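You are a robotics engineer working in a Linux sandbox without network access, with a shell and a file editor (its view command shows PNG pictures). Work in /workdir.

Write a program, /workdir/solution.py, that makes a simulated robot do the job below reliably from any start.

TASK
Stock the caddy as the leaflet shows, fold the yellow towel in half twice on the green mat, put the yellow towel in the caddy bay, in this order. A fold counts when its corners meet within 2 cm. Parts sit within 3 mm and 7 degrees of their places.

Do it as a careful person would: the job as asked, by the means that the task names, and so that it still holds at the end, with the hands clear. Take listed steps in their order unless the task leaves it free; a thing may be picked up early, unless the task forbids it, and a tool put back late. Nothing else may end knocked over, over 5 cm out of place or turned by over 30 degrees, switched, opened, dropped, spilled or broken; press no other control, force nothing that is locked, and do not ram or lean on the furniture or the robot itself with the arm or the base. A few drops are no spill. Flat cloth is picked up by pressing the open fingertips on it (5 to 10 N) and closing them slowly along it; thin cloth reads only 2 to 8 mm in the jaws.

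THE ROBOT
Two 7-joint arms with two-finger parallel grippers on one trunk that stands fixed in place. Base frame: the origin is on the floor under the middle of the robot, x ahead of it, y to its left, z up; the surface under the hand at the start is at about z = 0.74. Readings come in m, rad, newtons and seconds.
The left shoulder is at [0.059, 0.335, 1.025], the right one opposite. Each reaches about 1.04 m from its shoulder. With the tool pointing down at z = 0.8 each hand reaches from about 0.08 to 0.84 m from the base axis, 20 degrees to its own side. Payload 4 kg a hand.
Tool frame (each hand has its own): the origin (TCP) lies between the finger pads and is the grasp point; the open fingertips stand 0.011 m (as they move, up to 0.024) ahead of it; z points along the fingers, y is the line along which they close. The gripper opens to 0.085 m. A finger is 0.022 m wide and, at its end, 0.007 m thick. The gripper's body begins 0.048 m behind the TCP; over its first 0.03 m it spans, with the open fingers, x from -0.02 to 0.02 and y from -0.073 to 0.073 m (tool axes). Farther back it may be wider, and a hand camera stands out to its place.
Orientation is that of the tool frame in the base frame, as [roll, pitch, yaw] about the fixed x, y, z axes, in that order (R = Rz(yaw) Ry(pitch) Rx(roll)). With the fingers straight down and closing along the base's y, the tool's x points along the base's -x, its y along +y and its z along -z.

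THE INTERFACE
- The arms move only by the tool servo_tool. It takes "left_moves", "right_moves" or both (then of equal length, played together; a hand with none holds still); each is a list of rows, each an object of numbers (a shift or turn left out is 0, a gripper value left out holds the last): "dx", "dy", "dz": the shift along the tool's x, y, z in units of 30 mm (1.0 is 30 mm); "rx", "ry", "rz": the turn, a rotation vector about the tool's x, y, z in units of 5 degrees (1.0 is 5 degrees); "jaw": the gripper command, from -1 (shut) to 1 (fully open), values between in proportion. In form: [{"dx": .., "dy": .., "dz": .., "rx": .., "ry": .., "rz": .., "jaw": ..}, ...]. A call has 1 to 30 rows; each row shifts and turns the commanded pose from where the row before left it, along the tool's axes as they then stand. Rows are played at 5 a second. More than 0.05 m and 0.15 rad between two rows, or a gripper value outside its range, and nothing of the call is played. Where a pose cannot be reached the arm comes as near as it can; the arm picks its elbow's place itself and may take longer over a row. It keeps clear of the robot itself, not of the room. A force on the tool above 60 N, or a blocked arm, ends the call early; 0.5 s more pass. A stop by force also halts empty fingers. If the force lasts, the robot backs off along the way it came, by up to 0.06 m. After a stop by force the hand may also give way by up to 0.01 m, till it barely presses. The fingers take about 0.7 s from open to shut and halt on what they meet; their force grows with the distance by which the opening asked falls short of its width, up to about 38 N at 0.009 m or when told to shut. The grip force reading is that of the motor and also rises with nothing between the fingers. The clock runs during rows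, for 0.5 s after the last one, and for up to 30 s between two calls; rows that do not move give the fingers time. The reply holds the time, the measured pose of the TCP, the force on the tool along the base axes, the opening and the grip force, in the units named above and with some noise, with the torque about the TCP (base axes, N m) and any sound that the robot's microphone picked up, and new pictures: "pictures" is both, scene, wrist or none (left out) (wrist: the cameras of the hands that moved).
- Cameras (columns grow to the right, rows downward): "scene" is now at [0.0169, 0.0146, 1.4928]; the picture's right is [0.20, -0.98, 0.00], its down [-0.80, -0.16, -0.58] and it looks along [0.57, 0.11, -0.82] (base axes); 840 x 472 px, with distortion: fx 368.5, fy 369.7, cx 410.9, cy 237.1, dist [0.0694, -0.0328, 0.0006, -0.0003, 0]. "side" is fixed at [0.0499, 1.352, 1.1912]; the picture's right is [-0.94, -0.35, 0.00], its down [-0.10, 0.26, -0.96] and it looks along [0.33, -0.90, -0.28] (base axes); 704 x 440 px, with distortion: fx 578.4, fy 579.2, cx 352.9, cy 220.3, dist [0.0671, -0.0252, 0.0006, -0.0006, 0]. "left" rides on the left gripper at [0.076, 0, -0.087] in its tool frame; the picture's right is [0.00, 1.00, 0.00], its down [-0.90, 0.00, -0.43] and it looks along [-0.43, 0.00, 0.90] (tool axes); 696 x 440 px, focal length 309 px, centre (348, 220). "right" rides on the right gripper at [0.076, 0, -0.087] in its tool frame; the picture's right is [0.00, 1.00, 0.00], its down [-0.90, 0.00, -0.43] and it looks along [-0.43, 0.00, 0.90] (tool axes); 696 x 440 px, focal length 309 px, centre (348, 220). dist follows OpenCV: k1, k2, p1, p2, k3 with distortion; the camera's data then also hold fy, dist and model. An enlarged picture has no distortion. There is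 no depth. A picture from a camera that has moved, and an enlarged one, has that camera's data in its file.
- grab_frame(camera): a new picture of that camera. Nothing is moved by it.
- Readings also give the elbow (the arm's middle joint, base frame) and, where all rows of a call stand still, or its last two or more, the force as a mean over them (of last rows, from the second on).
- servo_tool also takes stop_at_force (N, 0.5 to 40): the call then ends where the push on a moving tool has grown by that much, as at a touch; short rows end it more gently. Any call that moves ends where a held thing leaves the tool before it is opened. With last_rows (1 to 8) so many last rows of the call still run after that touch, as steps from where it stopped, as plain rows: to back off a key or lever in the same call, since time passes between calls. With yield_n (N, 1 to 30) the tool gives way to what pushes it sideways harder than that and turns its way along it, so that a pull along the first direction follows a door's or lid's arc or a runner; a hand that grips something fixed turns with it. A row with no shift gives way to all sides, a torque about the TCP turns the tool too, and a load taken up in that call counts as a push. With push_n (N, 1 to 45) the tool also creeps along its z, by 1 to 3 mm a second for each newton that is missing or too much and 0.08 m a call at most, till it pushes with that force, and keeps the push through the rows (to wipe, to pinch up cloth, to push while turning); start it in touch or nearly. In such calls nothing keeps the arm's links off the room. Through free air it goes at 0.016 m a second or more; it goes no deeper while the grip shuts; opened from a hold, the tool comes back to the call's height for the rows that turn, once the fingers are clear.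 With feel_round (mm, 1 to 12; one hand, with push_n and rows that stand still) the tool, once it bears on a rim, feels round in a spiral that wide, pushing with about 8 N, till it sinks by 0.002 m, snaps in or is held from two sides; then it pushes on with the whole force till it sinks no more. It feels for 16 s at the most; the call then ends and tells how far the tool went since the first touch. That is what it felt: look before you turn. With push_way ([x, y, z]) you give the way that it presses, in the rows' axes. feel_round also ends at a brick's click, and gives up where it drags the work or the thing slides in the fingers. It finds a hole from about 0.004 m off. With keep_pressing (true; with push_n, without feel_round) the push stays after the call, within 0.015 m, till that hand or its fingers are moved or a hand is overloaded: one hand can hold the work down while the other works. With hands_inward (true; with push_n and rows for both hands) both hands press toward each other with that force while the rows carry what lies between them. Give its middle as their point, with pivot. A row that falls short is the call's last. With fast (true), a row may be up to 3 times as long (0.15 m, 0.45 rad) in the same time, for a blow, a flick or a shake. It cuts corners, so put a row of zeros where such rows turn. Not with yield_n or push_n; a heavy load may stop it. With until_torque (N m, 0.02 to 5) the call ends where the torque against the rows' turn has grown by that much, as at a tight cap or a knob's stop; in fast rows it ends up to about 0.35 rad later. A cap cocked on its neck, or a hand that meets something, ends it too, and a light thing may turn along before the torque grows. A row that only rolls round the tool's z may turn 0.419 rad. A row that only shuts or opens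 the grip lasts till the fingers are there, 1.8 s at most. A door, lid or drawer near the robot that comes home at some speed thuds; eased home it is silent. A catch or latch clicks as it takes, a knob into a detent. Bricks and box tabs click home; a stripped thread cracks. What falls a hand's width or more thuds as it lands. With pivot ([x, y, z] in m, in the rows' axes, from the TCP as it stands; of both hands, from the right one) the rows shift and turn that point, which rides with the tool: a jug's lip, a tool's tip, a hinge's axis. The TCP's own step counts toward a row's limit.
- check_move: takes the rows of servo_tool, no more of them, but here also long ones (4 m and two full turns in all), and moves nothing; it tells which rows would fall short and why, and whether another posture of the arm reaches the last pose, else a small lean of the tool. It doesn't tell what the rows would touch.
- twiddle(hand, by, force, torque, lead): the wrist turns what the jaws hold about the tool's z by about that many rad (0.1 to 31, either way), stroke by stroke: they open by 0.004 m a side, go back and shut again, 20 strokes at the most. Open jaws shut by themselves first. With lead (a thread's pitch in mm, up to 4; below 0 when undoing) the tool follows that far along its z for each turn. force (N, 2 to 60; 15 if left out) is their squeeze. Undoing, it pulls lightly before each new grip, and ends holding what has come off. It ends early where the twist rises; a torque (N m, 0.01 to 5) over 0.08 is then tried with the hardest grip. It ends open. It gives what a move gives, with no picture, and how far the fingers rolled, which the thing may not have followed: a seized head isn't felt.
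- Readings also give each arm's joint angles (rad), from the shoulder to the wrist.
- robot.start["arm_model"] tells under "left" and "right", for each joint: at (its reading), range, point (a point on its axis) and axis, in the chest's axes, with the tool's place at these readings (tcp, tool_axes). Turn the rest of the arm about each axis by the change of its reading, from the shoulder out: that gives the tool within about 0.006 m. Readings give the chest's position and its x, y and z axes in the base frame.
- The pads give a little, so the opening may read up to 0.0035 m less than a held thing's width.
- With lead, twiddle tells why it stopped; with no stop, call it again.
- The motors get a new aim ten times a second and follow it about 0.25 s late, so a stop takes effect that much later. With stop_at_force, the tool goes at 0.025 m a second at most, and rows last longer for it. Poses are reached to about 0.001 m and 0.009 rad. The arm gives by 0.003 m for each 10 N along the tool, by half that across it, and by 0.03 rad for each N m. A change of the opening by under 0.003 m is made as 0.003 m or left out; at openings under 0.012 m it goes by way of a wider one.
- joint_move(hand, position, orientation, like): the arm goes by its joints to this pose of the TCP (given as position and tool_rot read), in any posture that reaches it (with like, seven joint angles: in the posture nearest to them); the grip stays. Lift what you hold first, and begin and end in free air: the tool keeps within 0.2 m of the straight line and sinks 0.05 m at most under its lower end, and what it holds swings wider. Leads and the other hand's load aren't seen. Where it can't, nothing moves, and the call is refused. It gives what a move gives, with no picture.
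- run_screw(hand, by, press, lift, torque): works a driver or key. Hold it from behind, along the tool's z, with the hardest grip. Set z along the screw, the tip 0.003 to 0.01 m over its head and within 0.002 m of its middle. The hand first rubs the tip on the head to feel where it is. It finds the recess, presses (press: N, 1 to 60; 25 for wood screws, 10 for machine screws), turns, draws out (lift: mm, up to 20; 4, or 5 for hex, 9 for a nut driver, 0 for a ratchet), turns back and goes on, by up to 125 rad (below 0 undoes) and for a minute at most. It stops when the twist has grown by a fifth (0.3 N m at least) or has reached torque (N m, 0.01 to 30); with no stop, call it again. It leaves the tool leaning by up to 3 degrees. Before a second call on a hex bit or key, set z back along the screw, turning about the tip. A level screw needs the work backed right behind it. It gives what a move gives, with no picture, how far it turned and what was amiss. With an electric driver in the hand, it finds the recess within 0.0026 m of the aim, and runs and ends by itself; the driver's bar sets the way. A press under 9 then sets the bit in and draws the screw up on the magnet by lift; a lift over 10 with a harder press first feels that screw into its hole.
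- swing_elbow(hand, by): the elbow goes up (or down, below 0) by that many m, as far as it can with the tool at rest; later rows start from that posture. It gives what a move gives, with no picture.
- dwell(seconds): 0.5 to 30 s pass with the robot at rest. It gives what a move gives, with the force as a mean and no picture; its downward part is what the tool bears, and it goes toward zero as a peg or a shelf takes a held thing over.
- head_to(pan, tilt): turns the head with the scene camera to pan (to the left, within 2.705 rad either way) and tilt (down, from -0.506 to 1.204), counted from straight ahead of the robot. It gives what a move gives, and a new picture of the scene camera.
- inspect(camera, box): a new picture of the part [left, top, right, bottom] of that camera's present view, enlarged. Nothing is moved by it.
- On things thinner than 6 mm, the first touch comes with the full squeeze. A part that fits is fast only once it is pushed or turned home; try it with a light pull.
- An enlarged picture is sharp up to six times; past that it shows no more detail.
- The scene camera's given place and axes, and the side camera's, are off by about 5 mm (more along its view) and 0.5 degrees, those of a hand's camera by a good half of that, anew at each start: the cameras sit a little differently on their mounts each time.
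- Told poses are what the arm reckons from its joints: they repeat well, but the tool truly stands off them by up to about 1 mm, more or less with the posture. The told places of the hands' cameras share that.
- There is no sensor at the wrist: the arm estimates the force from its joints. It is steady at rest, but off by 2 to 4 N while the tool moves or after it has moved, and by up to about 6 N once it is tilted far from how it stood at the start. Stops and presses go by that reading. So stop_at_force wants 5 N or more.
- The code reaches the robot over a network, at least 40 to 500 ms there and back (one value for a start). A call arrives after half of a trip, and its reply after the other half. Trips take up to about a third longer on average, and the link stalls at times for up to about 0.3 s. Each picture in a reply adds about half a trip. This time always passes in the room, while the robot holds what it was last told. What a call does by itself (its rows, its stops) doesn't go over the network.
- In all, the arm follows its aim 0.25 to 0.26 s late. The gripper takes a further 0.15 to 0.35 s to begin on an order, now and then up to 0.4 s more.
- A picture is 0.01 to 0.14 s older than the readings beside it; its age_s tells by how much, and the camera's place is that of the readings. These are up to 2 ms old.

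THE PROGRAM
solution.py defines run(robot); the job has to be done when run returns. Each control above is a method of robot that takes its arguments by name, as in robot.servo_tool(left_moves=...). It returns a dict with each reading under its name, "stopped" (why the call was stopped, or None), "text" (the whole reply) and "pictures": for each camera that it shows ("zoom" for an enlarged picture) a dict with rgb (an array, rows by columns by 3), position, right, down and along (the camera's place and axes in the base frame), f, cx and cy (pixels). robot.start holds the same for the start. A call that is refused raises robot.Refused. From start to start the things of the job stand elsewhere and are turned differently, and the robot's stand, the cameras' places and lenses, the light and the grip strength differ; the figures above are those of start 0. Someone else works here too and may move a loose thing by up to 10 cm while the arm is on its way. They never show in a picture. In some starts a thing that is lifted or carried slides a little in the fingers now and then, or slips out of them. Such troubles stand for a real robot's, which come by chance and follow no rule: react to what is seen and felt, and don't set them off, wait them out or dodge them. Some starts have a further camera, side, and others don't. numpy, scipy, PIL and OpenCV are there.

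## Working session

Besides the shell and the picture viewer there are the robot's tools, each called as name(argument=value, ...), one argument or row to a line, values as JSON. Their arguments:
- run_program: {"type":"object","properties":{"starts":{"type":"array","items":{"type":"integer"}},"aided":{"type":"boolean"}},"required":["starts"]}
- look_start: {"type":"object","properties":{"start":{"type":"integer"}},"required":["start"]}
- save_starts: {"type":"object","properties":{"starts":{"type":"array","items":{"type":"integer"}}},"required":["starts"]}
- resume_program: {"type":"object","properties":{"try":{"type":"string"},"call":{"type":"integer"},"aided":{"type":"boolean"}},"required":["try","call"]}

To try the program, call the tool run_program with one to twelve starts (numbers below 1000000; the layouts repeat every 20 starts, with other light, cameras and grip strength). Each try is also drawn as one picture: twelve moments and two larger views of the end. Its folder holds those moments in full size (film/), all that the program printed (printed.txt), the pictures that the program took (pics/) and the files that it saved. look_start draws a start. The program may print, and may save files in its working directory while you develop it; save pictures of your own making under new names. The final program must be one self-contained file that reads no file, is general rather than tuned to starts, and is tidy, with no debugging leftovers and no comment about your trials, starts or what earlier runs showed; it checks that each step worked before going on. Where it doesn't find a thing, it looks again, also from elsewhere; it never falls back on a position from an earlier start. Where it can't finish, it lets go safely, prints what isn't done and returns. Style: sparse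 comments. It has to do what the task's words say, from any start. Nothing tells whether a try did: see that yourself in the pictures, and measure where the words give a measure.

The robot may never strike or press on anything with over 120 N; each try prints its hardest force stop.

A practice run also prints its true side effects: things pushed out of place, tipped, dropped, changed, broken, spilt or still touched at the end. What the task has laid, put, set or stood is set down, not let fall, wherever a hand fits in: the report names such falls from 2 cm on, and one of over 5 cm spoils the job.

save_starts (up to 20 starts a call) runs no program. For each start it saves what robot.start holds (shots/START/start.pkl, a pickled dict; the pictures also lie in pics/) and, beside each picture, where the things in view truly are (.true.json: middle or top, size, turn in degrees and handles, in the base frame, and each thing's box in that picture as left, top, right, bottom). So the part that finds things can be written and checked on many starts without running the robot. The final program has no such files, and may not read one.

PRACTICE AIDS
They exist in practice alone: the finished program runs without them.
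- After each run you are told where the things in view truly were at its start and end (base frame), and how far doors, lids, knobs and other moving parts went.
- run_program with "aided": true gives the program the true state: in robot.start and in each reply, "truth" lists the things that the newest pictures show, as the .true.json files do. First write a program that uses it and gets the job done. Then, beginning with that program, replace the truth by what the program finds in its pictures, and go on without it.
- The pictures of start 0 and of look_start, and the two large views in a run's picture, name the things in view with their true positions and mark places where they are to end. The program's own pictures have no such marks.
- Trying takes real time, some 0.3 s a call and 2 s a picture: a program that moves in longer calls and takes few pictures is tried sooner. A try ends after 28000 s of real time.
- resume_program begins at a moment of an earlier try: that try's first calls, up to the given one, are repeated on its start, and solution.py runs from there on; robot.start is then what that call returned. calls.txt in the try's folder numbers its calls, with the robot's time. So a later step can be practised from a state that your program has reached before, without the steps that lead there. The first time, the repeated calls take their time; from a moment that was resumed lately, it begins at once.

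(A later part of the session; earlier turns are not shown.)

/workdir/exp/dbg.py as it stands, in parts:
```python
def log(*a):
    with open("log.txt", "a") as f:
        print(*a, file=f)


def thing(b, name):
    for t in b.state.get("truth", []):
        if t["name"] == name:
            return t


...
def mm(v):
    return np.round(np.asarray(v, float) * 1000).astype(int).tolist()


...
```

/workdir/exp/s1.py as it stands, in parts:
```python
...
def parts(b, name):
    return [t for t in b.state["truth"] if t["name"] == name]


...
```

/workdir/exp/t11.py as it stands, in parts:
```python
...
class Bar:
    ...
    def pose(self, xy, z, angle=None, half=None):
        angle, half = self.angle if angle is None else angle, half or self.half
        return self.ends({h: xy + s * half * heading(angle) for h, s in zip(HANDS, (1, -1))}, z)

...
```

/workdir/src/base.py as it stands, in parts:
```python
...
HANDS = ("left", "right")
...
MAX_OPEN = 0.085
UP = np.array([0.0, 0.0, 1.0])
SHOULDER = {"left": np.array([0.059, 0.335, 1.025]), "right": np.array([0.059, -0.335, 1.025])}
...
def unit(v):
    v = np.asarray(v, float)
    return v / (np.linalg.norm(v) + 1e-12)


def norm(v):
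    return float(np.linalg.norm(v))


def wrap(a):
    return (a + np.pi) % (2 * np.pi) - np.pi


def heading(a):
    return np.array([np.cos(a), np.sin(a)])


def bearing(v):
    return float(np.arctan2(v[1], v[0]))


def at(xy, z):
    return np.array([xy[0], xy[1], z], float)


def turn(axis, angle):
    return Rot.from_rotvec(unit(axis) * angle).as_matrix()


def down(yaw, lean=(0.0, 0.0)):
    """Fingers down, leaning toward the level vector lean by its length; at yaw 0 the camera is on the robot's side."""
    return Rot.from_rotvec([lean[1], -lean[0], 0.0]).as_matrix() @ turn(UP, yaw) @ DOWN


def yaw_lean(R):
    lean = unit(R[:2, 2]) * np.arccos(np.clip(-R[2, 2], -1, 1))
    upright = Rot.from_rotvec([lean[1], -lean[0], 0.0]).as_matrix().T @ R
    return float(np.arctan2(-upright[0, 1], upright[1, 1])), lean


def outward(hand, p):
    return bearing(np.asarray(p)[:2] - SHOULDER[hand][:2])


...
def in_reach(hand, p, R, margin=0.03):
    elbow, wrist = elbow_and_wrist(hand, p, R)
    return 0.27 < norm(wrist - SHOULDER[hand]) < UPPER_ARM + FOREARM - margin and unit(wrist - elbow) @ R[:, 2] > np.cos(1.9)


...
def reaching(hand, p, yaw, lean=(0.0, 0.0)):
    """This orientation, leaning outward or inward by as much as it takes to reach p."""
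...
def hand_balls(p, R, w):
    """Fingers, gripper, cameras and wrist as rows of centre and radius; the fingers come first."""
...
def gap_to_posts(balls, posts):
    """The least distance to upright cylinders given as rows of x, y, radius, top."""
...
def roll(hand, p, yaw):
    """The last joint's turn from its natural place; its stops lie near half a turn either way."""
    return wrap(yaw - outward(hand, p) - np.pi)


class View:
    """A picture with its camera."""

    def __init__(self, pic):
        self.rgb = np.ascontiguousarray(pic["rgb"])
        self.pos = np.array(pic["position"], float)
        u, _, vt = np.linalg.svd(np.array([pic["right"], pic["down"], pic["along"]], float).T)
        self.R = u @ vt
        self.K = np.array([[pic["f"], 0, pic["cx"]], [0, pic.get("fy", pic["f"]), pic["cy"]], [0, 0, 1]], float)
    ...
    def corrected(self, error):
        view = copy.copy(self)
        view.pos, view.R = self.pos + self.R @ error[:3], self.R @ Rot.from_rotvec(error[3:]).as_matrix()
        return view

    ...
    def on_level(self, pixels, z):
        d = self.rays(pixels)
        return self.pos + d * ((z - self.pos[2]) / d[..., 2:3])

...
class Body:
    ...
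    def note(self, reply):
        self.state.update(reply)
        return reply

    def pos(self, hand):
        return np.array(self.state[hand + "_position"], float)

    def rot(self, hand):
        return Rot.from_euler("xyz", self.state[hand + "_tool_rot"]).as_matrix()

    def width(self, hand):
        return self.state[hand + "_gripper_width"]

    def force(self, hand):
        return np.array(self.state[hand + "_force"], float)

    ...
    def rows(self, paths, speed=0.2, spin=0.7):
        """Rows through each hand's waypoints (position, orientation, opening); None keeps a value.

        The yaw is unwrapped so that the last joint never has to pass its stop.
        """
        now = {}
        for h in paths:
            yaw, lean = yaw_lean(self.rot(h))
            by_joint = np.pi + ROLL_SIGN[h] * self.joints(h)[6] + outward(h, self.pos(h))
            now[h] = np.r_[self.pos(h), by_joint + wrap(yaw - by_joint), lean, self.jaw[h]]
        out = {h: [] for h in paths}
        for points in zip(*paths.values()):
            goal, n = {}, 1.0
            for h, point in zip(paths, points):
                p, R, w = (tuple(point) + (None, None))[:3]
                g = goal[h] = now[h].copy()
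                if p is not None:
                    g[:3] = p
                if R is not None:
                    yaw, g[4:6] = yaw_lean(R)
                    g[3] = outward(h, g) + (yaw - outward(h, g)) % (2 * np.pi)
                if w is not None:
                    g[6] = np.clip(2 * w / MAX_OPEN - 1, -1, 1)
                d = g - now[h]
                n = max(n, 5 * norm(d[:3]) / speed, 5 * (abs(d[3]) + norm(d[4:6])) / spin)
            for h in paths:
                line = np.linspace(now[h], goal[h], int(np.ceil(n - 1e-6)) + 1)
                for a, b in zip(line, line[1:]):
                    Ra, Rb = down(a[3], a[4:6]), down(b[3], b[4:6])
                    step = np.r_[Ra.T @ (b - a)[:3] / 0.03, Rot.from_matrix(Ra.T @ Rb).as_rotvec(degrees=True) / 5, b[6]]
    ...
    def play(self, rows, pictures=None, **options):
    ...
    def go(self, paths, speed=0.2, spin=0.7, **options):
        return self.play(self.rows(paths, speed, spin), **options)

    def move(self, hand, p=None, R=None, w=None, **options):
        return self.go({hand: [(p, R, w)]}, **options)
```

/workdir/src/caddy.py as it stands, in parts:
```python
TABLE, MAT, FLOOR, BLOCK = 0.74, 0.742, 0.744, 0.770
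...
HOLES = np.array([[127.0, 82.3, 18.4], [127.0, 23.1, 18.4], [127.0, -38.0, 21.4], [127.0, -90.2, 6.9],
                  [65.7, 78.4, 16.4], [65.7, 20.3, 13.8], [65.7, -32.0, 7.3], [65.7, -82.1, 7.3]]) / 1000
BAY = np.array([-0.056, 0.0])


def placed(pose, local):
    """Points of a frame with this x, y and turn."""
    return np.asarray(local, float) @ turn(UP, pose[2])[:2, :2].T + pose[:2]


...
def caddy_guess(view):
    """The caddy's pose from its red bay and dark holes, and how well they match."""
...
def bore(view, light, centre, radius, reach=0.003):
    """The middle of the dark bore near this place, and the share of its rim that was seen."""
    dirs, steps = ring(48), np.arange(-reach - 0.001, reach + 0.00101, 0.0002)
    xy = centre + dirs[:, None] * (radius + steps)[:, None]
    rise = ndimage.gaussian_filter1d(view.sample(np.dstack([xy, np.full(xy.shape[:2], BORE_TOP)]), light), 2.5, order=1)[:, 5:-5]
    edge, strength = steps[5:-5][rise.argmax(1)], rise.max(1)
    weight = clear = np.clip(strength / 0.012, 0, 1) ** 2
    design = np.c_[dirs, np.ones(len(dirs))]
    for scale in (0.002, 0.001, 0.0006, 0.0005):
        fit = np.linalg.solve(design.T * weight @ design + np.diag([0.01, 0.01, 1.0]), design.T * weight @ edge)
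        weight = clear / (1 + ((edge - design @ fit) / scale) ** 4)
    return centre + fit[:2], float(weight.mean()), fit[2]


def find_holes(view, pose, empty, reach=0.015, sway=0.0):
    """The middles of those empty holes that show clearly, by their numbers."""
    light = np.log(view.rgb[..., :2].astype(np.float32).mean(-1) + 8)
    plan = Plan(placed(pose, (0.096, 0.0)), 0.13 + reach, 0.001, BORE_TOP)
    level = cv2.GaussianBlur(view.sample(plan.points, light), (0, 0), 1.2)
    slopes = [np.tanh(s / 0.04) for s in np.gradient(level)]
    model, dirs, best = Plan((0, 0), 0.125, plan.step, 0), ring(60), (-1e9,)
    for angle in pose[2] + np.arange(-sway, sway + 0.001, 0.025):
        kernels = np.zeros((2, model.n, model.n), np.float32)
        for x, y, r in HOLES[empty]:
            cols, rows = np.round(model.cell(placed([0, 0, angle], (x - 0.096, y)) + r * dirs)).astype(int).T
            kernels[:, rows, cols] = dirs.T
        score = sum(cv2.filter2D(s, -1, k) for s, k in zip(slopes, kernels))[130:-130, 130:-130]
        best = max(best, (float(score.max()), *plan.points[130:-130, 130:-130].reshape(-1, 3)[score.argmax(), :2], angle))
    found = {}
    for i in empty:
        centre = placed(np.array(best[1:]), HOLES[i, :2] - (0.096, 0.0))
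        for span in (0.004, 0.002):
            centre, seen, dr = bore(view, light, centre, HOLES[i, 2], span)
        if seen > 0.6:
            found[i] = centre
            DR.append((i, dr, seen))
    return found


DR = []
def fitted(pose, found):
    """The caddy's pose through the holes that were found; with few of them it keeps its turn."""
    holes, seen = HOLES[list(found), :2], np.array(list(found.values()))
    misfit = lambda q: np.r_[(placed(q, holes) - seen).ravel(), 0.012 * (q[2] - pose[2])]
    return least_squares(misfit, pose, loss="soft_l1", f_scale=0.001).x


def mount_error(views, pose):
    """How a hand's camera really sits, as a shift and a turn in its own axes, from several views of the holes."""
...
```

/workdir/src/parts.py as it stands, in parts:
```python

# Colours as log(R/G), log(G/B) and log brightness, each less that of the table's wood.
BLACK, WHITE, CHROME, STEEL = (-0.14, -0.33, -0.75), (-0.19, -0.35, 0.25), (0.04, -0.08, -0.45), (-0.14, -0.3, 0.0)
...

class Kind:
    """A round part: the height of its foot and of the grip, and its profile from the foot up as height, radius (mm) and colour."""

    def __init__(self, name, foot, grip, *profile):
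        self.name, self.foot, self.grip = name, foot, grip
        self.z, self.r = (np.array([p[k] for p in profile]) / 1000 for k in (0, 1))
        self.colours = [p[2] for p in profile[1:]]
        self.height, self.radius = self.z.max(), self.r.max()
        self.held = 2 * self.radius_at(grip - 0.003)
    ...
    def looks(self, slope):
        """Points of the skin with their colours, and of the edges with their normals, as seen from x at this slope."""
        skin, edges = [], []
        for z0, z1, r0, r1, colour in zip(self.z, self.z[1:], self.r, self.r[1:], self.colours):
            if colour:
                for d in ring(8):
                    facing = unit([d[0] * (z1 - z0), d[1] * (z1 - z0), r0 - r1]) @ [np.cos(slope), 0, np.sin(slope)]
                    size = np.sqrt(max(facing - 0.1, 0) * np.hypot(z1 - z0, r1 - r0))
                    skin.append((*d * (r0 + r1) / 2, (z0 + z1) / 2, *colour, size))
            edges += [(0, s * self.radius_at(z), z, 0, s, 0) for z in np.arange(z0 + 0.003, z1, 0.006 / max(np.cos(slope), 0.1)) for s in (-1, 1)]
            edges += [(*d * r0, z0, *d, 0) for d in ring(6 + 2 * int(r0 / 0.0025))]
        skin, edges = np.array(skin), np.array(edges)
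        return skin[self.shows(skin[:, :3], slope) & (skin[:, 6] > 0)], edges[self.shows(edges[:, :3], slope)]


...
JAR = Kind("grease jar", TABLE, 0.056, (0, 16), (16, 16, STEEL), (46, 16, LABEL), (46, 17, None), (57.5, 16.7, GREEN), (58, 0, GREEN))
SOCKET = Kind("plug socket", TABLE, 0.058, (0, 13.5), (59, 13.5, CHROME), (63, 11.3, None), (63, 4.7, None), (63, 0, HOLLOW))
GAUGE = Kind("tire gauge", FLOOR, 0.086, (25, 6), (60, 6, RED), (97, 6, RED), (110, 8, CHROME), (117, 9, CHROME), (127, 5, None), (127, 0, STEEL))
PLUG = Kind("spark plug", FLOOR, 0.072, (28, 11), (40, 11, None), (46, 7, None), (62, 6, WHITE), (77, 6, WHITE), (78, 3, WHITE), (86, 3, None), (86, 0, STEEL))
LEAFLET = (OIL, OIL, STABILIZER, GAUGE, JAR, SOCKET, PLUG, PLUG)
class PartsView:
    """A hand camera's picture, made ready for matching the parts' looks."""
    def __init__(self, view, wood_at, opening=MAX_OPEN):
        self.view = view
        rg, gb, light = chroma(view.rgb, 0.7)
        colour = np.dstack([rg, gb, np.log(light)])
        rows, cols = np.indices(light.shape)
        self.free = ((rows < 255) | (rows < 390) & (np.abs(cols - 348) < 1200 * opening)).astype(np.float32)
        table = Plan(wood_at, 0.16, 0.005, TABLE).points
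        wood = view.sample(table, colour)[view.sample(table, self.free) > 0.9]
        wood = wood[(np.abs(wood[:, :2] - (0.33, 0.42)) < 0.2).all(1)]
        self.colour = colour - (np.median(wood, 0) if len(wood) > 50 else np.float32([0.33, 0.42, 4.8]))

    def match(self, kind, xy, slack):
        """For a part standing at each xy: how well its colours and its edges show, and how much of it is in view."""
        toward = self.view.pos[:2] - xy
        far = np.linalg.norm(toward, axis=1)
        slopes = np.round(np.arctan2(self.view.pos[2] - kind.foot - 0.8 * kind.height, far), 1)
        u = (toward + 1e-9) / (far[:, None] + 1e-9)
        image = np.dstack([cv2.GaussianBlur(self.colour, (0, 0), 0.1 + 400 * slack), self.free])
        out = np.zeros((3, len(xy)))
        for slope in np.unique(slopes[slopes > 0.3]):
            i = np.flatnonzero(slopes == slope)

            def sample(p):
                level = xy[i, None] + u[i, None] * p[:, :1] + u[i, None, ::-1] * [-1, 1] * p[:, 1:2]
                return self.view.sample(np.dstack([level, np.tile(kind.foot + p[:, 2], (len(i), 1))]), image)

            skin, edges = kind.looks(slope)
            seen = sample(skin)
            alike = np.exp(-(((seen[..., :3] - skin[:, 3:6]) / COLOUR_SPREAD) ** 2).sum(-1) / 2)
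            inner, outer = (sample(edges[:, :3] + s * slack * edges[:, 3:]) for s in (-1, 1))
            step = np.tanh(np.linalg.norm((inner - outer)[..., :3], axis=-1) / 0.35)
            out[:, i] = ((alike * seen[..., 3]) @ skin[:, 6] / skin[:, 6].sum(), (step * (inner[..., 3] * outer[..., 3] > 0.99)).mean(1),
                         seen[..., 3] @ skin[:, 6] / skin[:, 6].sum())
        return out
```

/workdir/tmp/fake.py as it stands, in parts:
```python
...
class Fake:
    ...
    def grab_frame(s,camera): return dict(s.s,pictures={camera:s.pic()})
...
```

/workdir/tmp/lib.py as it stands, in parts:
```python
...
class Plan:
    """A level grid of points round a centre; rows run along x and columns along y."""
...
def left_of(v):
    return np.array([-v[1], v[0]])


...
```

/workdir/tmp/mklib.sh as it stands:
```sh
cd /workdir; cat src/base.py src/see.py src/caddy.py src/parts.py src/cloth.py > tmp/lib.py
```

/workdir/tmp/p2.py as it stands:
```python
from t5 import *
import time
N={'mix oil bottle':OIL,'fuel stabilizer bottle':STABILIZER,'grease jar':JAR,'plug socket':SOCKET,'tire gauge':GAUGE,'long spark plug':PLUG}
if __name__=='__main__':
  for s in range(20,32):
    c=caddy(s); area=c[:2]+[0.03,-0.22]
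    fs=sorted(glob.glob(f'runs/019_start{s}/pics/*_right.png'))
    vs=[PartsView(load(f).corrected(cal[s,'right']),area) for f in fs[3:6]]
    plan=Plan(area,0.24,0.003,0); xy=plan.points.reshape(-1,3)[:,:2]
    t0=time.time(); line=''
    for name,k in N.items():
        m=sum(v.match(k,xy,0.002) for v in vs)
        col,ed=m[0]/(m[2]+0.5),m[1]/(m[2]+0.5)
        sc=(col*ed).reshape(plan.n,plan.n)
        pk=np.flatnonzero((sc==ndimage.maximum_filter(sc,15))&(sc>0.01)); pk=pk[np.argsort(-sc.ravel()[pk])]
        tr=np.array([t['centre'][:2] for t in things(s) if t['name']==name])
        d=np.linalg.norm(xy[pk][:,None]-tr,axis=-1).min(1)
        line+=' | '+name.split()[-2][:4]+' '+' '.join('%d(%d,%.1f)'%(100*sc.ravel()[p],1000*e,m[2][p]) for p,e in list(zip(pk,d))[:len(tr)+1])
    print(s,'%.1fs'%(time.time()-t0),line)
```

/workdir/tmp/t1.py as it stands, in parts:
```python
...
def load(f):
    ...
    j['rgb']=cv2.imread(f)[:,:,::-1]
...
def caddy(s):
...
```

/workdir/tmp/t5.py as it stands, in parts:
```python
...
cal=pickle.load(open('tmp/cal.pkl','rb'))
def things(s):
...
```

```bash
cd /workdir; python3 - <<'E'
s=open('src/parts.py').read()
a=s.index('# Colours'); b=s.index('class Kind')
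s=s[:a]+'''# Colours as log(R/G), log(G/B) and log brightness, each less that of the table's wood, and the spread of the brightness.
BLACK, WHITE, CHROME, STEEL = (-0.14, -0.33, -0.75, 0.35), (-0.19, -0.35, 0.25, 0.3), (0.04, -0.08, -0.45, 0.35), (-0.12, -0.28, 0.1, 0.6)
BLUE, NAVY, YELLOW, RED = (-0.62, -0.9, -0.5, 0.4), (-0.15, -0.55, -0.6, 0.4), (0.02, 1.05, -0.05, 0.4), (0.7, 0.25, -0.75, 0.4)
GREEN, LABEL, HOLLOW = (-0.8, 0.15, -0.42, 0.4), (-0.25, -0.08, -0.2, 0.4), (0.0, -0.1, -1.4, 0.35)


'''+s[b:]
s=s.replace("skin[:, 6]","skin[:, 7]")
s=s.replace("size = np.sqrt(max(facing - 0.1, 0) * np.hypot(z1 - z0, r1 - r0))\n                    skin.append((*d * (r0 + r1) / 2, (z0 + z1) / 2, *colour, size))","skin.append((*d * (r0 + r1) / 2, (z0 + z1) / 2, *colour, facing - 0.15))")
s=s.replace("(63, 4.7, None)","(63, 4.7, STEEL)")
s=s.replace("        self.colour = colour - (np.median(wood, 0) if len(wood) > 50 else np.float32([0.33, 0.42, 4.8]))\n","""        colour -= np.median(wood, 0) if len(wood) > 50 else (0.33, 0.42, 4.8)
        colour[..., :2] *= np.clip((colour[..., 2:] + 1.8) / 0.7, 0, 1)
        self.image = np.dstack([np.maximum(colour, -1.4), self.free])
""")
s=s.replace("        image = np.dstack([cv2.GaussianBlur(self.colour, (0, 0), 0.1 + 400 * slack), self.free])\n","").replace("1))]), image)","1))]), self.image)")
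a=s.index('            alike = ')
s=s[:a]+'''            unlike = (((seen[..., :2] - skin[:, 3:5]) / 0.2) ** 2).sum(-1) + ((seen[..., 2] - skin[:, 5]) / skin[:, 6]) ** 2
            inner, outer = (sample(edges[:, :3] + s * slack * edges[:, 3:]) for s in (-1, 1))
            step = np.tanh(np.linalg.norm((inner - outer)[..., :3], axis=-1) / 0.35) * (inner[..., 3] * outer[..., 3] > 0.99)
            weight = seen[..., 3] * skin[:, 7] / skin[:, 7].sum()
            out[:, i] = (weight * np.minimum(unlike, 8)).sum(1), step.mean(1), weight.sum(1)
        return out
'''
open('src/parts.py','w').write(s)
s=open('tmp/p2.py').read()
s=s.replace("col,ed=m[0]/(m[2]+0.5),m[1]/(m[2]+0.5)","col,ed=np.exp(-m[0]/(m[2]+1e-6)/2),m[1]/(m[2]+0.3)").replace("0.003,0)","0.0025,0)").replace("sc>0.01","sc>0.001")
s=s.replace("sc=(col*ed)","sc=(col*ed*((np.abs(xy-c[:2])>[.165,.118]).any(1)))")
open('tmp/p2.py','w').write(s)
E
sh tmp/mklib.sh; python3 tmp/p2.py
```

```text
20 9.8s  | oil 55(1,2.0) 33(1,1.3) 13(242,2.0) | stab 29(2,2.0) 11(237,2.0) | grea 62(2,2.0) 15(241,0.1) | plug 26(1,2.0) 18(427,0.5) | tire 55(0,2.0) 20(78,2.0) | spar 63(389,0.1) 54(0,2.0) 50(0,2.0)
21 9.7s  | oil 61(1,1.1) 39(1,2.0) 8(171,1.1) | stab 38(2,1.2) 11(348,2.0) | grea 50(2,1.0) 10(350,0.3) | plug 19(2,2.1) 14(377,0.0) | tire 58(2,2.0) 33(42,2.0) | spar 54(0,2.0) 48(0,2.0) 31(390,0.4)
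22 8.7s  | oil 53(0,2.0) 34(1,1.0) 14(76,2.3) | stab 43(1,2.1) 8(73,1.9) | grea 45(0,2.3) 10(360,0.2) | plug 40(0,2.0) 20(248,0.2) | tire 56(0,2.0) 30(45,2.0) | spar 53(0,2.0) 49(392,0.2) 47(0,2.0)
23 9.9s  | oil 55(1,2.0) 43(2,1.4) 13(111,1.8) | stab 43(2,1.5) 12(112,2.0) | grea 38(1,2.0) 7(415,0.3) | plug 24(1,2.0) 21(282,0.4) | tire 56(0,2.0) 28(45,2.0) | spar 53(0,2.0) 50(0,2.1) 50(417,0.0)
24 9.6s  | oil 47(1,0.5) 37(1,1.8) 20(145,2.0) | stab 51(2,2.0) 17(227,0.0) | grea 69(1,2.0) 10(248,0.0) | plug 36(189,0.0) 27(0,2.9) | tire 55(0,2.0) 29(42,2.0) | spar 65(251,0.0) 53(0,2.0) 53(0,2.0)
25 9.6s  | oil 37(1,1.0) 35(0,1.7) 6(46,0.0) | stab 28(1,1.9) 7(141,1.0) | grea 46(0,1.1) 18(303,0.0) | plug 37(1,2.0) 29(223,0.1) | tire 60(0,2.0) 23(45,2.0) | spar 53(0,2.0) 45(0,2.0) 31(303,0.0)
26 9.5s  | oil 64(0,2.0) 58(1,2.0) 17(82,2.0) | stab 47(2,2.0) 14(82,2.0) | grea 42(1,2.0) 9(403,0.3) | plug 37(1,1.2) 19(231,0.2) | tire 54(0,2.0) 30(45,2.0) | spar 66(383,0.0) 50(2,2.0) 49(0,2.0)
27 9.5s  | oil 58(0,1.2) 39(2,1.9) 9(93,1.0) | stab 36(4,1.0) 8(86,1.2) | grea 55(1,2.0) 9(153,0.2) | plug 28(376,0.0) 20(363,0.0) | tire 55(0,2.0) 28(45,2.0) | spar 51(0,2.0) 51(2,2.0) 42(381,0.0)
28 9.5s  | oil 52(1,2.0) 38(0,2.0) 20(85,2.0) | stab 44(2,2.0) 12(82,2.0) | grea 61(0,1.3) 8(429,0.2) | plug 28(0,1.0) 14(357,0.2) | tire 54(0,2.0) 30(45,2.0) | spar 55(0,2.0) 49(0,2.0) 35(387,0.0)
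29 9.6s  | oil 57(1,2.0) 44(1,2.8) 9(131,1.3) | stab 31(2,1.3) 14(214,2.0) | grea 42(0,2.0) 16(425,0.1) | plug 28(2,1.4) 28(102,0.0) | tire 56(1,2.0) 21(43,2.0) | spar 55(0,2.0) 50(0,2.0) 37(173,0.0)
30 9.4s  | oil 57(2,2.0) 32(3,1.3) 15(64,2.0) | stab 47(2,1.7) 11(119,2.0) | grea 58(2,1.5) 14(316,0.1) | plug 26(1,1.0) 26(294,0.0) | tire 53(2,2.0) 30(42,2.0) | spar 71(403,0.0) 55(249,0.0) 52(0,2.0)
31 9.8s  | oil 55(0,2.0) 40(1,1.6) 14(144,2.0) | stab 29(1,2.1) 13(147,2.0) | grea 65(0,2.0) 20(268,0.1) | plug 38(1,2.2) 24(187,0.0) | tire 57(0,2.0) 23(88,2.0) | spar 87(410,0.0) 72(362,0.2) 51(1,2.0)
```

```bash
cd /workdir; python3 - <<'E'
s=open('src/parts.py').read()
s=s.replace("(63, 4.7, STEEL), (63, 0, HOLLOW)","(63, 4.7, STEEL), (63, 1.5, HOLLOW), (63, 0, HOLLOW)").replace("np.minimum(unlike, 8)","np.minimum(unlike, 10)")
s+='''

def likeness(views, kind, xy, slack):
    unlike, edges, seen = sum(v.match(kind, xy, slack) for v in views)
    return np.exp(-(unlike + 2) / (seen + 0.2) / 2) * edges / (seen + 0.2)


def pinpoint(views, kind, xy):
    """Where the part near xy stands exactly, and how well it matches."""
    for half, step, slack in ((0.005, 0.001, 0.0015), (0.0015, 0.00025, 0.0008)):
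        grid = Plan(xy, half, step, 0).points[..., :2]
        flat = grid.reshape(-1, 2)
        score = sum(v.match(kind, flat, slack)[1] for v in views) if step < 0.001 else likeness(views, kind, flat, slack)
        xy = flat[ndimage.gaussian_filter(score.reshape(grid.shape[:2]), 0.8, mode="nearest").argmax()]
    return xy, float(likeness(views, kind, xy[None], 0.0015)[0])
'''
open('src/parts.py','w').write(s)
s=open('tmp/p2.py').read()
s=s.replace("col,ed=np.exp(-m[0]/(m[2]+1e-6)/2),m[1]/(m[2]+0.3)","col,ed=np.exp(-(m[0]+2)/(m[2]+.2)/2),m[1]/(m[2]+0.2)")
open('tmp/p2.py','w').write(s)
E
sh tmp/mklib.sh; python3 tmp/p2.py > tmp/o1.txt &
cat > tmp/p3.py <<'E'
from p2 import *
acc={}
for s in range(20,32):
    c=caddy(s); area=c[:2]+[0.03,-0.22]
    fs=sorted(glob.glob(f'runs/019_start{s}/pics/*_right.png'))
    for i,k in enumerate(LEAFLET):
        f=fs[6+4*i]; v=PartsView(load(f).corrected(cal[s,'right']),area,0.07)
        tr=np.array([t['centre'][:2] for t in things(s) if N.get(t['name']) is k])
        aim=v.view.on_level([348,230],0.82)[:2]
        p=tr[np.argmin(np.linalg.norm(tr-aim,axis=1))]
        xy,q=pinpoint([v],k,p+[.002,-.002])
        u=unit(v.view.pos[:2]-p); d=v.view.pos-at(p,k.foot+k.height)
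        acc.setdefault(k.name,[]).append('%.1f,%.1f(%d,e%d)'%(1000*(xy-p)@u,1000*(xy-p)@left_of(u),100*q,np.degrees(np.arctan2(d[2],norm(d[:2])))))
for k,a in acc.items(): print(k,' '.join(a))
E
python3 tmp/p3.py; wait; cat tmp/o1.txt
```

```text
oil bottle 0.0,0.0(28,e78) -0.1,-0.5(24,e72) -0.2,-0.3(25,e77) 0.2,0.1(25,e72) 1.0,-0.9(22,e64) -0.2,-1.0(16,e89) 1.7,0.0(20,e64) 1.8,-0.5(22,e64) 0.3,-0.2(24,e65) 0.2,-0.0(16,e65) -0.5,0.7(23,e65) -0.5,0.1(23,e65) -0.5,0.2(21,e64) -1.2,0.4(22,e64) 0.8,-0.5(19,e64) 0.3,-0.9(21,e64) -0.3,-0.5(22,e64) 0.1,-0.3(17,e64) 0.0,0.0(22,e65) 0.6,-0.4(21,e64) 0.3,-0.6(22,e65) 1.1,-1.9(23,e65) 0.5,-0.7(23,e64) 0.7,-0.4(18,e63)
stabilizer bottle -0.2,-0.5(21,e77) 0.7,0.0(13,e76) -0.0,-0.5(14,e62) 0.1,-0.2(16,e69) 0.2,-0.2(17,e63) -0.1,0.5(15,e63) -0.5,0.7(15,e62) 1.0,-0.4(15,e62) -0.0,-0.2(15,e62) 1.2,0.3(14,e63) 1.0,-1.2(18,e63) 0.5,-0.0(13,e62)
tire gauge -0.1,-0.3(22,e63) -0.3,-0.1(19,e63) -1.2,-1.0(14,e62) -0.2,-0.7(14,e62) -0.1,-0.3(17,e63) -0.7,0.4(16,e63) 0.1,0.3(21,e62) 0.2,-0.8(20,e62) -1.5,-0.3(10,e61) -0.2,-0.4(17,e62) 0.1,-1.1(13,e62) -0.7,-0.2(15,e61)
grease jar 0.6,-1.1(24,e70) 0.4,-0.9(27,e70) 0.0,-1.0(25,e69) 0.5,-0.1(17,e68) 0.8,-1.0(26,e69) 0.0,0.9(25,e69) 0.2,-0.5(21,e68) 0.7,-0.6(25,e69) 0.3,-0.2(25,e68) -0.2,0.2(16,e69) 0.8,-0.3(24,e69) 0.8,-0.7(26,e68)
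plug socket 0.9,0.3(18,e80) 1.5,0.0(18,e79) 0.0,0.2(19,e73) 1.2,-0.2(14,e73) 1.2,-0.1(18,e74) 0.5,0.2(17,e74) 0.0,0.2(15,e73) 0.8,0.0(18,e73) 1.0,-0.0(16,e79) 0.7,-0.4(16,e74) 1.9,-0.6(19,e58) 0.7,-0.5(16,e78)
spark plug -0.3,-0.5(21,e67) 0.5,-0.1(21,e73) -0.3,-0.7(19,e66) 0.5,-0.3(22,e72) 4.4,-0.1(16,e65) 0.2,-0.1(21,e72) 0.6,-0.5(18,e65) 0.8,0.1(19,e65) 0.0,-0.6(20,e66) 0.7,-0.6(21,e72) 3.8,0.3(17,e66) -0.1,1.0(21,e72) -0.1,0.2(21,e65) -0.5,0.3(19,e65) 0.3,-0.4(21,e65) 0.5,0.2(20,e71) -0.3,-0.1(20,e71) -0.8,0.0(22,e77) 0.1,-0.3(18,e66) 0.0,0.2(21,e71) 0.3,-0.1(17,e66) 0.6,-0.8(19,e66) 0.6,0.8(18,e71) 1.3,0.0(21,e71)
20 9.6s  | oil 37(1,2.0) 20(1,1.3) 7(242,2.0) | stab 20(2,2.0) 6(237,2.0) | grea 42(2,2.0) 2(284,0.4) | plug 16(1,2.0) 5(427,0.4) | tire 37(0,2.0) 13(83,2.0) | spar 36(0,2.0) 34(0,2.0) 14(91,2.0)
21 9.4s  | oil 32(1,1.1) 26(1,2.0) 3(171,1.1) | stab 21(2,1.2) 6(348,2.0) | grea 25(2,1.0) 2(345,0.4) | plug 13(2,2.1) 7(41,1.1) | tire 39(2,2.0) 21(42,2.0) | spar 36(0,2.0) 33(0,2.0) 12(340,1.0)
22 9.1s  | oil 36(0,2.0) 18(1,1.0) 7(76,2.3) | stab 30(1,2.1) 4(73,1.9) | grea 33(0,2.3) 2(345,0.4) | plug 25(0,2.0) 6(361,1.0) | tire 38(0,2.0) 20(45,2.0) | spar 36(0,2.0) 32(0,2.0) 10(387,1.0)
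23 8.5s  | oil 37(1,2.0) 26(2,1.4) 7(111,1.8) | stab 27(2,1.5) 7(112,2.0) | grea 26(1,2.0) 1(412,0.4) | plug 19(1,2.0) 6(248,1.1) | tire 38(0,2.0) 18(45,2.0) | spar 35(0,2.0) 34(0,2.1) 11(130,1.0)
24 9.0s  | oil 25(1,1.8) 16(1,0.6) 11(145,2.0) | stab 34(2,2.0) 2(142,1.6) | grea 46(1,2.0) 2(310,0.4) | plug 21(0,2.9) 6(291,2.0) | tire 37(0,2.0) 19(42,2.0) | spar 36(0,2.0) 35(0,2.0) 12(345,1.0)
25 9.2s  | oil 23(0,1.7) 18(1,1.0) 2(82,2.2) | stab 18(1,1.9) 3(141,1.0) | grea 24(0,1.1) 2(335,0.3) | plug 25(1,2.0) 8(182,1.2) | tire 40(0,2.0) 16(45,2.0) | spar 36(0,2.0) 30(0,2.0) 9(370,1.0)
26 9.1s  | oil 43(0,2.0) 40(1,2.0) 9(85,2.0) | stab 32(2,2.0) 8(82,2.0) | grea 29(1,2.0) 2(158,0.8) | plug 21(1,1.1) 6(178,2.1) | tire 36(0,2.0) 20(45,2.0) | spar 34(2,2.0) 33(0,2.0) 10(76,2.0)
27 9.4s  | oil 31(0,1.2) 26(1,1.9) 4(93,1.0) | stab 19(1,1.0) 4(86,1.2) | grea 37(1,2.0) 2(301,0.4) | plug 8(2,2.0) 6(35,2.0) | tire 37(0,2.0) 18(45,2.0) | spar 35(2,2.0) 35(0,2.0) 11(370,1.0)
28 9.7s  | oil 36(1,2.1) 26(0,2.0) 11(85,2.0) | stab 30(2,2.0) 7(82,2.0) | grea 35(0,1.3) 2(416,0.4) | plug 12(0,1.0) 7(212,2.0) | tire 37(0,2.0) 20(45,2.0) | spar 37(0,2.0) 34(0,2.0) 11(232,1.0)
29 10.0s  | oil 38(1,2.0) 33(1,2.8) 4(131,1.3) | stab 16(2,1.3) 8(214,2.0) | grea 29(0,2.0) 2(418,0.3) | plug 12(2,1.3) 8(228,1.1) | tire 37(1,2.0) 14(48,2.0) | spar 37(0,2.0) 34(0,2.0) 12(355,1.0)
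30 9.7s  | oil 38(2,2.0) 18(3,1.3) 8(64,2.0) | stab 30(2,1.7) 6(119,2.0) | grea 35(2,1.5) 2(182,0.3) | plug 10(1,1.0) 6(182,2.0) | tire 36(2,2.0) 20(42,2.0) | spar 35(0,2.0) 34(0,2.0) 12(124,1.0)
31 9.8s  | oil 37(0,2.0) 26(1,1.6) 8(144,2.0) | stab 20(1,2.1) 7(147,2.0) | grea 44(0,2.0) 2(305,0.3) | plug 27(1,2.1) 8(305,1.1) | tire 38(0,2.0) 15(88,2.0) | spar 34(1,2.0) 32(0,2.0) 13(383,1.0)
```

```bash
cd /workdir; python3 - <<'E'
s=open('src/caddy.py').read()
s=s.replace("float(weight.mean()), fit[2]","float(weight.mean())").replace("centre, seen, dr =","centre, seen =").replace("            DR.append((i, dr, seen))\n","").replace("DR = []\n\n\n","")
open('src/caddy.py','w').write(s)
s=open('src/parts.py').read()
s+='''

def find_parts(views, kinds, centre, caddy):
    """The likeliest places of these parts outside the caddy, as pairs of kind and place."""
    plan = Plan(centre, 0.3, 0.0025, 0)
    xy = plan.points.reshape(-1, 3)[:, :2]
    keep = (np.abs(local(caddy, xy)) > CADDY_HALF + 0.005).any(1) & (np.abs(xy[:, 1] - centre[1]) < 0.2)
    peaks = []
    for kind in set(kinds):
        score = np.zeros((plan.n, plan.n))
        score.flat[keep] = likeness(views, kind, xy[keep], 0.002)
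        peaks += [(score.flat[i], kind, xy[i]) for i in np.flatnonzero((score == ndimage.maximum_filter(score, 15)) & (score > 0.08))]
    found = []
    for _, kind, xy in sorted(peaks, key=lambda p: -p[0]):
        if sum(k is kind for k, _ in found) < kinds.count(kind) and all(norm(xy - q) > kind.radius + k.radius - 0.003 for k, q in found):
            found.append((kind, pinpoint(views, kind, xy)[0]))
    return found
'''
open('src/parts.py','w').write(s)
s=open('src/caddy.py').read()
s=s.replace("BAY = np.array([-0.056, 0.0])","BAY, BLOCK_MIDDLE, CADDY_HALF = np.array([-0.056, 0.0]), np.array([0.096, 0.0]), np.array([0.158, 0.111])")
s=s.replace("(0.096, 0.0)), 0.13","BLOCK_MIDDLE), 0.13").replace("(x - 0.096, y)","(x, y) - BLOCK_MIDDLE").replace("HOLES[i, :2] - (0.096, 0.0)","HOLES[i, :2] - BLOCK_MIDDLE")
s=s.replace('''def placed(pose, local):
    """Points of a frame with this x, y and turn."""
    return np.asarray(local, float) @ turn(UP, pose[2])[:2, :2].T + pose[:2]
''','''def placed(pose, points):
    """Points of a frame with this x, y and turn."""
    return np.asarray(points, float) @ turn(UP, pose[2])[:2, :2].T + pose[:2]


def local(pose, xy):
    return (xy - pose[:2]) @ turn(UP, pose[2])[:2, :2]
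''')
open('src/caddy.py','w').write(s)
s=open('src/base.py').read()
s=s.replace('''class View:''','''def unwound(hand, p, R):
    """A pose as position, yaw and lean, with the yaw counted so that the last joint never has to pass its stop."""
    yaw, lean = yaw_lean(R)
    return np.r_[p, outward(hand, p) + (yaw - outward(hand, p)) % (2 * np.pi), lean]


def eye_pose(hand, target, yaw, distance, ahead=0.03):
    """A pose within reach from which the hand's camera has the target in view."""
    for lean in sorted(np.arange(-0.8, 1.2, 0.04), key=abs):
        R = down(yaw, lean * heading(outward(hand, target)))
        p = target - R @ [ahead, 0, distance]
        if in_reach(hand, p, R):
            break
    return p, R


class View:''')
s=s.replace('''        """Rows through each hand's waypoints (position, orientation, opening); None keeps a value.

        The yaw is unwrapped so that the last joint never has to pass its stop.
        """''','''        """Rows through each hand's waypoints (position, orientation, opening); None keeps a value."""''')
s=s.replace('''                    yaw, g[4:6] = yaw_lean(R)
                    g[3] = outward(h, g) + (yaw - outward(h, g)) % (2 * np.pi)
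''','''                    g[:6] = unwound(h, g[:3], R)
''')
open('src/base.py','w').write(s)
E
cat > src/shop.py <<'E'


class Unfinished(Exception):
    pass


class Bench(Body):
    """The robot at the table: where things stand, and moves that keep clear of them."""

    def __init__(self, robot):
        super().__init__(robot)
        self.mount = {h: np.zeros(6) for h in HANDS}
        self.caddy = None
        self.loose, self.stocked = [], []

    def look(self, hand):
        return View(self.note(self.robot.grab_frame(camera=hand))["pictures"][hand]).corrected(self.mount[hand])

    def hole(self, i):
        return placed(self.caddy, HOLES[i, :2])

    def posts(self):
        """What stands on the table, as upright cylinders; the strip behind the caddy is left to the leaflet."""
        parts = self.loose + [(LEAFLET[i], self.hole(i)) for i in self.stocked]
        walls = np.r_[np.linspace((-1, 1), (1, 1), 24), np.linspace((-1, -1), (1, -1), 24), np.linspace((-1, -1), (-1, 1), 18)] * (CADDY_HALF - 0.008)
        return np.array([(*xy, kind.radius, FLOOR + kind.height) for kind, xy in parts] + [(*xy, 0.008, 0.774) for xy in placed(self.caddy, walls)] +
                        [(*placed(self.caddy, (0.27 + 0.27 * (z - TABLE), y)), 0.02, z) for y in np.arange(-0.3, 0.2, 0.02) for z in (0.8, 0.9, 1.005)])

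    def route(self, hand, p, R, w, load=None):
        """Waypoints up, across and down to a pose, as low as the things on the table allow; load is the radius and the drop of a held part."""
        posts, ends = self.posts(), ((self.pos(hand), self.rot(hand)), (p, R))
        for z in np.arange(min(q[2] for q, _ in ends), 1.2, 0.015):
            tops = [(q, S) if z <= q[2] else (at(q, z), reaching(hand, at(q, z), *yaw_lean(S))) for q, S in ends]
            line = np.linspace(*(unwound(hand, *top) for top in tops), 24)[1:-1]
            balls = np.concatenate([hand_balls(q[:3], down(q[3], q[4:]), max(w, self.width(hand))) for q in line])
            if gap_to_posts(balls, posts) > 0.015 and (not load or gap_to_posts(np.c_[line[:, :2], line[:, 2] - load[1], np.zeros(len(line))], posts + [0, 0, load[0] + 0.01, 0]) > 0.015):
                break
        return [tops[0], (*tops[1], None if load else w), (p, R)]

    def fly(self, hand, p, R, w, speed=0.24):
        self.go({hand: self.route(hand, p, R, w)}, speed)
        return norm(self.pos(hand) - p) < 0.004

    def park(self, hand):
        p = at(self.caddy[:2] + (-0.05, 0.42), 1.05) if hand == "left" else np.array([0.42, self.caddy[1] - 0.25, 1.05])
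        self.fly(hand, p, reaching(hand, p, outward(hand, p) + np.pi), MAX_OPEN)

    def scene_views(self):
        """Pictures of the table from the head, turned more and more ways."""
        yield View(self.note(self.robot.grab_frame(camera="scene"))["pictures"]["scene"])
        aside = {h: at((0.35, 1.5 * SHOULDER[h][1]), 1.12) for h in HANDS}
        self.go({h: [(at(self.pos(h), 1.12), reaching(h, at(self.pos(h), 1.12), *yaw_lean(self.rot(h)))), (p, reaching(h, p, outward(h, p) + np.pi))] for h, p in aside.items()})
        for pan in (0.0, -0.5, 0.5):
            yield View(self.note(self.robot.head_to(pan=pan, tilt=0.95))["pictures"]["scene"])

    def find_caddy(self):
        for view in self.scene_views():
            self.caddy, match = caddy_guess(view)
            if match > 0.7:
                return
        raise Unfinished("the caddy was not found")

    def calibrate(self, hand):
        """Looks at the caddy's empty holes from several sides, which places both the caddy and the hand's camera."""
        self.park(HANDS[hand == "left"])
        for attempt in range(3):
            block, views = at(placed(self.caddy, BLOCK_MIDDLE), BLOCK), []
            for yaw, distance in ((-1.5, 0.13), (0, 0.2), (1.5, 0.13), (-0.7, 0.16), (0.7, 0.16))[:3 + 2 * attempt]:
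                self.fly(hand, *eye_pose(hand, block, outward(hand, block) + np.pi + yaw, distance), MAX_OPEN)
                views.append(self.look(hand))
            fit = mount_error(views, self.caddy)
            if fit:
                self.mount[hand], self.caddy = fit
                return
            self.park(hand)
            self.find_caddy()
        raise Unfinished("the caddy's holes were not found")


class Stocker(Bench):
    """Moves the parts into the caddy with the right hand."""

    def parts_view(self):
        return PartsView(self.look("right"), placed(self.caddy, (0.04, -0.23)), self.width("right"))

    def survey_parts(self):
        wanted = [kind for i, kind in enumerate(LEAFLET) if i not in self.stocked]
        views = []
        for y in (-0.235, -0.17, -0.3):
            for x in (0.16, 0.02, -0.13):
                self.fly("right", *eye_pose("right", at(placed(self.caddy, (x, y)), 0.8), np.pi / 2, 0.31, 0.0), MAX_OPEN)
                views.append(self.parts_view())
            self.loose = find_parts(views, wanted, placed(self.caddy, (0.03, -0.21)), self.caddy)
            if len(self.loose) == len(wanted):
                break
        plugs = [xy for kind, xy in self.loose if kind is PLUG]
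        if len(plugs) == 2:
            self.rack_turn = bearing(plugs[0] - plugs[1])

    def plan_grip(self, i, xy):
        """The hand's orientation at the part and at its hole, such that both are in reach and clear of the other things."""
        kind, posts = LEAFLET[i], self.posts()

        def ways(p, w, lean, yaws):
            for yaw in yaws:
                R = down(yaw, -lean * heading(yaw))
                if abs(roll("right", p, yaw)) < 2.5 and in_reach("right", p, R, 0.02) and in_reach("right", p + 0.06 * UP, R, 0.01):
                    gap = min(gap_to_posts(hand_balls(p - s * R[:, 2], R, w), posts[(posts[:, 3] > 0.78)]) for s in (0, 0.03, 0.06))
                    yield 0.05 * abs(roll("right", p, yaw)) + 100 * max(0, 0.015 - gap), yaw, R

        # The leaflet shows the plugs' flats along the caddy's sides.
        twist = self.caddy[2] - self.rack_turn if kind is PLUG else 0.0
        yaws, options = np.radians(np.arange(0, 360, 10)), []
        for lean in (0, 0.1, -0.1, 0.2, -0.2, 0.3, -0.3, 0.4, -0.4, 0.5, 0.6):
            if options and min(o[0] for o in options) < abs(lean):
                break
            takes = ways(at(xy, kind.foot + kind.grip), kind.held + 0.018, lean, yaws)
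            puts = list(ways(at(self.hole(i), FLOOR + kind.grip), kind.held + 0.008, lean, yaws + twist))
            options += [(a[0] + b[0] + abs(lean) + 0.02 * abs(a[1] - b[1]), a[2], b[2]) for a in takes for b in puts
                        if kind is not PLUG or abs(wrap(6 * (b[1] - a[1] - twist))) < 0.1]
        if not options:
            raise Unfinished("the " + kind.name + " is out of reach")
        return min(options, key=lambda o: o[0])[1:]

    def holds_part(self, kind):
        return abs(self.width("right") - kind.held) < 0.004

    def back_off(self, kind):
        p, R = self.pos("right"), self.rot("right")
        self.move("right", w=kind.held + 0.008)
        self.move("right", p - 0.065 * R[:, 2], speed=0.1)

    def take(self, kind, xy, R):
        above = at(xy, kind.foot + kind.height)
        self.fly("right", *eye_pose("right", above, yaw_lean(R)[0], 0.09, 0.07), 0.07)
        views = [self.parts_view()]
        xy, match = pinpoint(views, kind, xy)
        log("   top", kind.name, mm(xy), "%.2f" % match)
        w = kind.held + 0.018
        self.fly("right", at(xy, kind.foot + kind.grip) - 0.075 * R[:, 2], R, max(w, 0.05), speed=0.15)
        views.append(self.parts_view())
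        xy, match = pinpoint(views, kind, xy)
        last = likeness(views[1:], kind, xy[None], 0.0015)[0]
        log("   near", (1000 * xy).round(1), "%.2f %.2f" % (match, last))
        if match < 0.07 or last < 0.03:
            return False
        p = at(xy, kind.foot + kind.grip)
        self.go({"right": [(p - 0.06 * R[:, 2], R, w), (None,), (p,)]}, speed=0.1)
        if norm(self.pos("right") - p) < 0.003:
            self.move("right", w=0.0)
        log("   shut", self.width("right"), self.force("right"), mm(self.pos("right") - p))
        if not self.holds_part(kind):
            self.back_off(kind)
            return False
        self.move("right", p + 0.035 * UP, speed=0.08)
        return self.holds_part(kind)

    def sight_hole(self, i):
        """Updates the caddy's pose from the holes that the right hand's camera sees; False if they aren't there."""
        empty = [j for j in range(len(HOLES)) if j not in self.stocked]
        found = find_holes(self.look("right"), self.caddy, empty, 0.008)
        log("   holes", {j: (1000 * (xy - self.hole(j))).round(1).tolist() for j, xy in found.items()})
        if found:
            self.caddy = fitted(self.caddy, found)
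        return bool(found)

    def put(self, i, R):
        kind = LEAFLET[i]
        self.go({"right": self.route("right", at(self.hole(i), BLOCK + 0.018 + kind.grip), R, kind.held, (kind.radius, kind.grip))}, speed=0.15)
        if not self.holds_part(kind):
            return False
        self.sight_hole(i)
        seated = lambda: self.pos("right")[2] - kind.grip < FLOOR + 0.013
        for _ in range(3):
            self.move("right", at(self.hole(i), BLOCK + 0.014 + kind.grip), R, speed=0.05)
            self.move("right", at(self.hole(i), FLOOR - 0.002 + kind.grip), speed=0.025, stop_at_force=7)
            log("   in", mm(self.pos("right") - at(self.hole(i), FLOOR + kind.grip)), self.force("right"), self.width("right"))
            if not self.holds_part(kind):
                return False
            if not seated():
                self.play({"right": [{"jaw": -1}] * 3}, push_n=8, feel_round=5, push_way=(R.T @ -UP).tolist())
                log("   felt", mm(self.pos("right") - at(self.hole(i), FLOOR + kind.grip)))
            if seated():
                self.back_off(kind)
                return True
            self.move("right", self.pos("right") + 0.015 * UP, speed=0.05)
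            self.sight_hole(i)
        raise Unfinished("the " + kind.name + " would not go into its hole")

    def stands_in_hole(self, i):
        """Looks whether the part is in its hole, and takes the caddy's place from it."""
        kind = copy.copy(LEAFLET[i])
        kind.foot = FLOOR
        view = self.parts_view()
        xy, match = pinpoint([view], kind, self.hole(i))
        log("   stands", (1000 * (xy - self.hole(i))).round(1), "%.2f" % match)
        return match > 0.03

    def stock_part(self, i):
        kind = LEAFLET[i]
        for _ in range(5):
            places = [j for j, (k, _) in enumerate(self.loose) if k is kind]
            if places:
                xy = self.loose.pop(places[0])[1]
                take, put = self.plan_grip(i, xy)
                self.loose.append((kind, xy))
                log("==", i, kind.name, self.state["clock"], [np.degrees([yaw_lean(R)[0], norm(yaw_lean(R)[1])]).round().tolist() for R in (take, put)])
                taken = self.take(kind, xy, take)
                if taken:
                    self.loose.pop()
                if taken and self.put(i, put) and self.stands_in_hole(i):
                    self.stocked.append(i)
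                    return
            self.survey_parts()
        raise Unfinished("the " + kind.name + " is not in the caddy")

    def stock(self):
        self.rack_turn = np.pi / 2
        self.survey_parts()
        log("loose", [(k.name[:4], mm(xy)) for k, xy in self.loose])
        for i in range(len(LEAFLET)):
            self.stock_part(i)
E
cat > exp/r1.py <<'E'


def run(robot):
    b = Stocker(robot)
    b.find_caddy()
    for h in HANDS:
        b.calibrate(h)
        log("cal", h, mm(b.caddy), (1000 * b.mount[h]).round(1))
    b.stock()
    b.park("right")
E
cat tmp/fake.py
```

```text
import sys,pickle,glob,json,copy,os
sys.path.insert(0,'/workdir'); sys.path.insert(0,'/workdir/tmp')
import numpy as np, cv2
from scipy.spatial.transform import Rotation as Rot
class Fake:
    class Refused(Exception): pass
    def __init__(s,k,pics):
        s.start=pickle.load(open(f'/workdir/shots/{k}/start.pkl','rb'))
        s.start['truth']=[t for f in glob.glob(f'/workdir/shots/{k}/pics/*.true.json') for t in json.load(open(f))['things']]
        s.start['truth']=list({(t['name'],str(t.get('centre'))):t for t in s.start['truth']}.values())
        s.s={k:v for k,v in s.start.items()}; s.pics=pics; s.n=0; s.calls=0
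    def pic(s):
        f=s.pics[s.n%len(s.pics)]; s.n+=1
        j=json.load(open(f[:-4]+'.json')); j['rgb']=cv2.imread(f)[:,:,::-1]; return j
    def grab_frame(s,camera): return dict(s.s,pictures={camera:s.pic()})
    def servo_tool(s,pictures=None,**kw):
        import solution as S
        n=0
        for h in ('left','right'):
            rows=kw.get(h+'_moves') or []
            assert len(rows)<=30
            n=max(n,len(rows))
            p=np.array(s.s[h+'_position']); R=Rot.from_euler('xyz',s.s[h+'_tool_rot']).as_matrix()
            for r in rows:
                d=np.array([r.get(k,0) for k in('dx','dy','dz')])*.03; w=np.radians([r.get(k,0)*5 for k in('rx','ry','rz')])
                assert np.linalg.norm(d)<=.05 and np.linalg.norm(w)<=.15,(d,w)
                p=p+R@d; R=R@Rot.from_rotvec(w).as_matrix()
                if not S.in_reach(h,p,R,0.005): print('  unreachable',s.calls,h,p.round(3),np.round(S.yaw_lean(R)[1],2))
                if 'jaw' in r: s.s[h+'_gripper_width']=max(0.0024,(r['jaw']+1)/2*.085)
            s.s[h+'_position']=list(p); s.s[h+'_tool_rot']=list(Rot.from_matrix(R).as_euler('xyz'))
            if rows:
                j=list(s.s[h+'_joint angles']); j[6]=S.ROLL_SIGN[h]*S.roll(h,p,S.yaw_lean(R)[0]); s.s[h+'_joint angles']=j
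        s.s['clock']+=n*.2+.7; s.calls+=1
        return dict(s.s,stopped=None,text='',pictures=s.start['pictures'])
if __name__=='__main__':
    import solution,time
    os.makedirs('/workdir/tmp/f',exist_ok=True); os.chdir('/workdir/tmp/f')
    for k in map(int,sys.argv[1:]):
        fs=sorted(glob.glob(f'/workdir/runs/005_start0/pics/*_left.png'))
        r=Fake(k,[fs[1],fs[3],fs[-1]]); t=time.time(); solution.run(r); print(k,r.s['clock'],r.calls,time.time()-t)
```

```bash
cd /workdir; cat >> exp/dbg.py <<'E'


def report(b):
    ts = b.state.get("truth", [])
    c = thing(b, "tractor caddy")
    if c:
        pose = np.r_[c["centre"][:2], np.radians(c["yaw"] + 90)]
        for t in ts:
            if "foot_top_z" in t and t is not c:
                d = local(pose, np.array(t["centre"][:2])) - HOLES[:, :2]
                i = np.argmin(np.linalg.norm(d, axis=1))
                log("TRUE", t["name"][:12], i, mm(d[i]), t["foot_top_z"][0], t["tilt"], t["yaw"] if "spark" in t["name"] else "")
E
cat >> exp/r1.py <<'E'
    b.note(robot.grab_frame(camera="scene"))
    report(b)
E
./mk.sh src/base.py src/see.py src/caddy.py src/parts.py src/cloth.py src/shop.py exp/dbg.py exp/r1.py
```

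```text
(no output)
```

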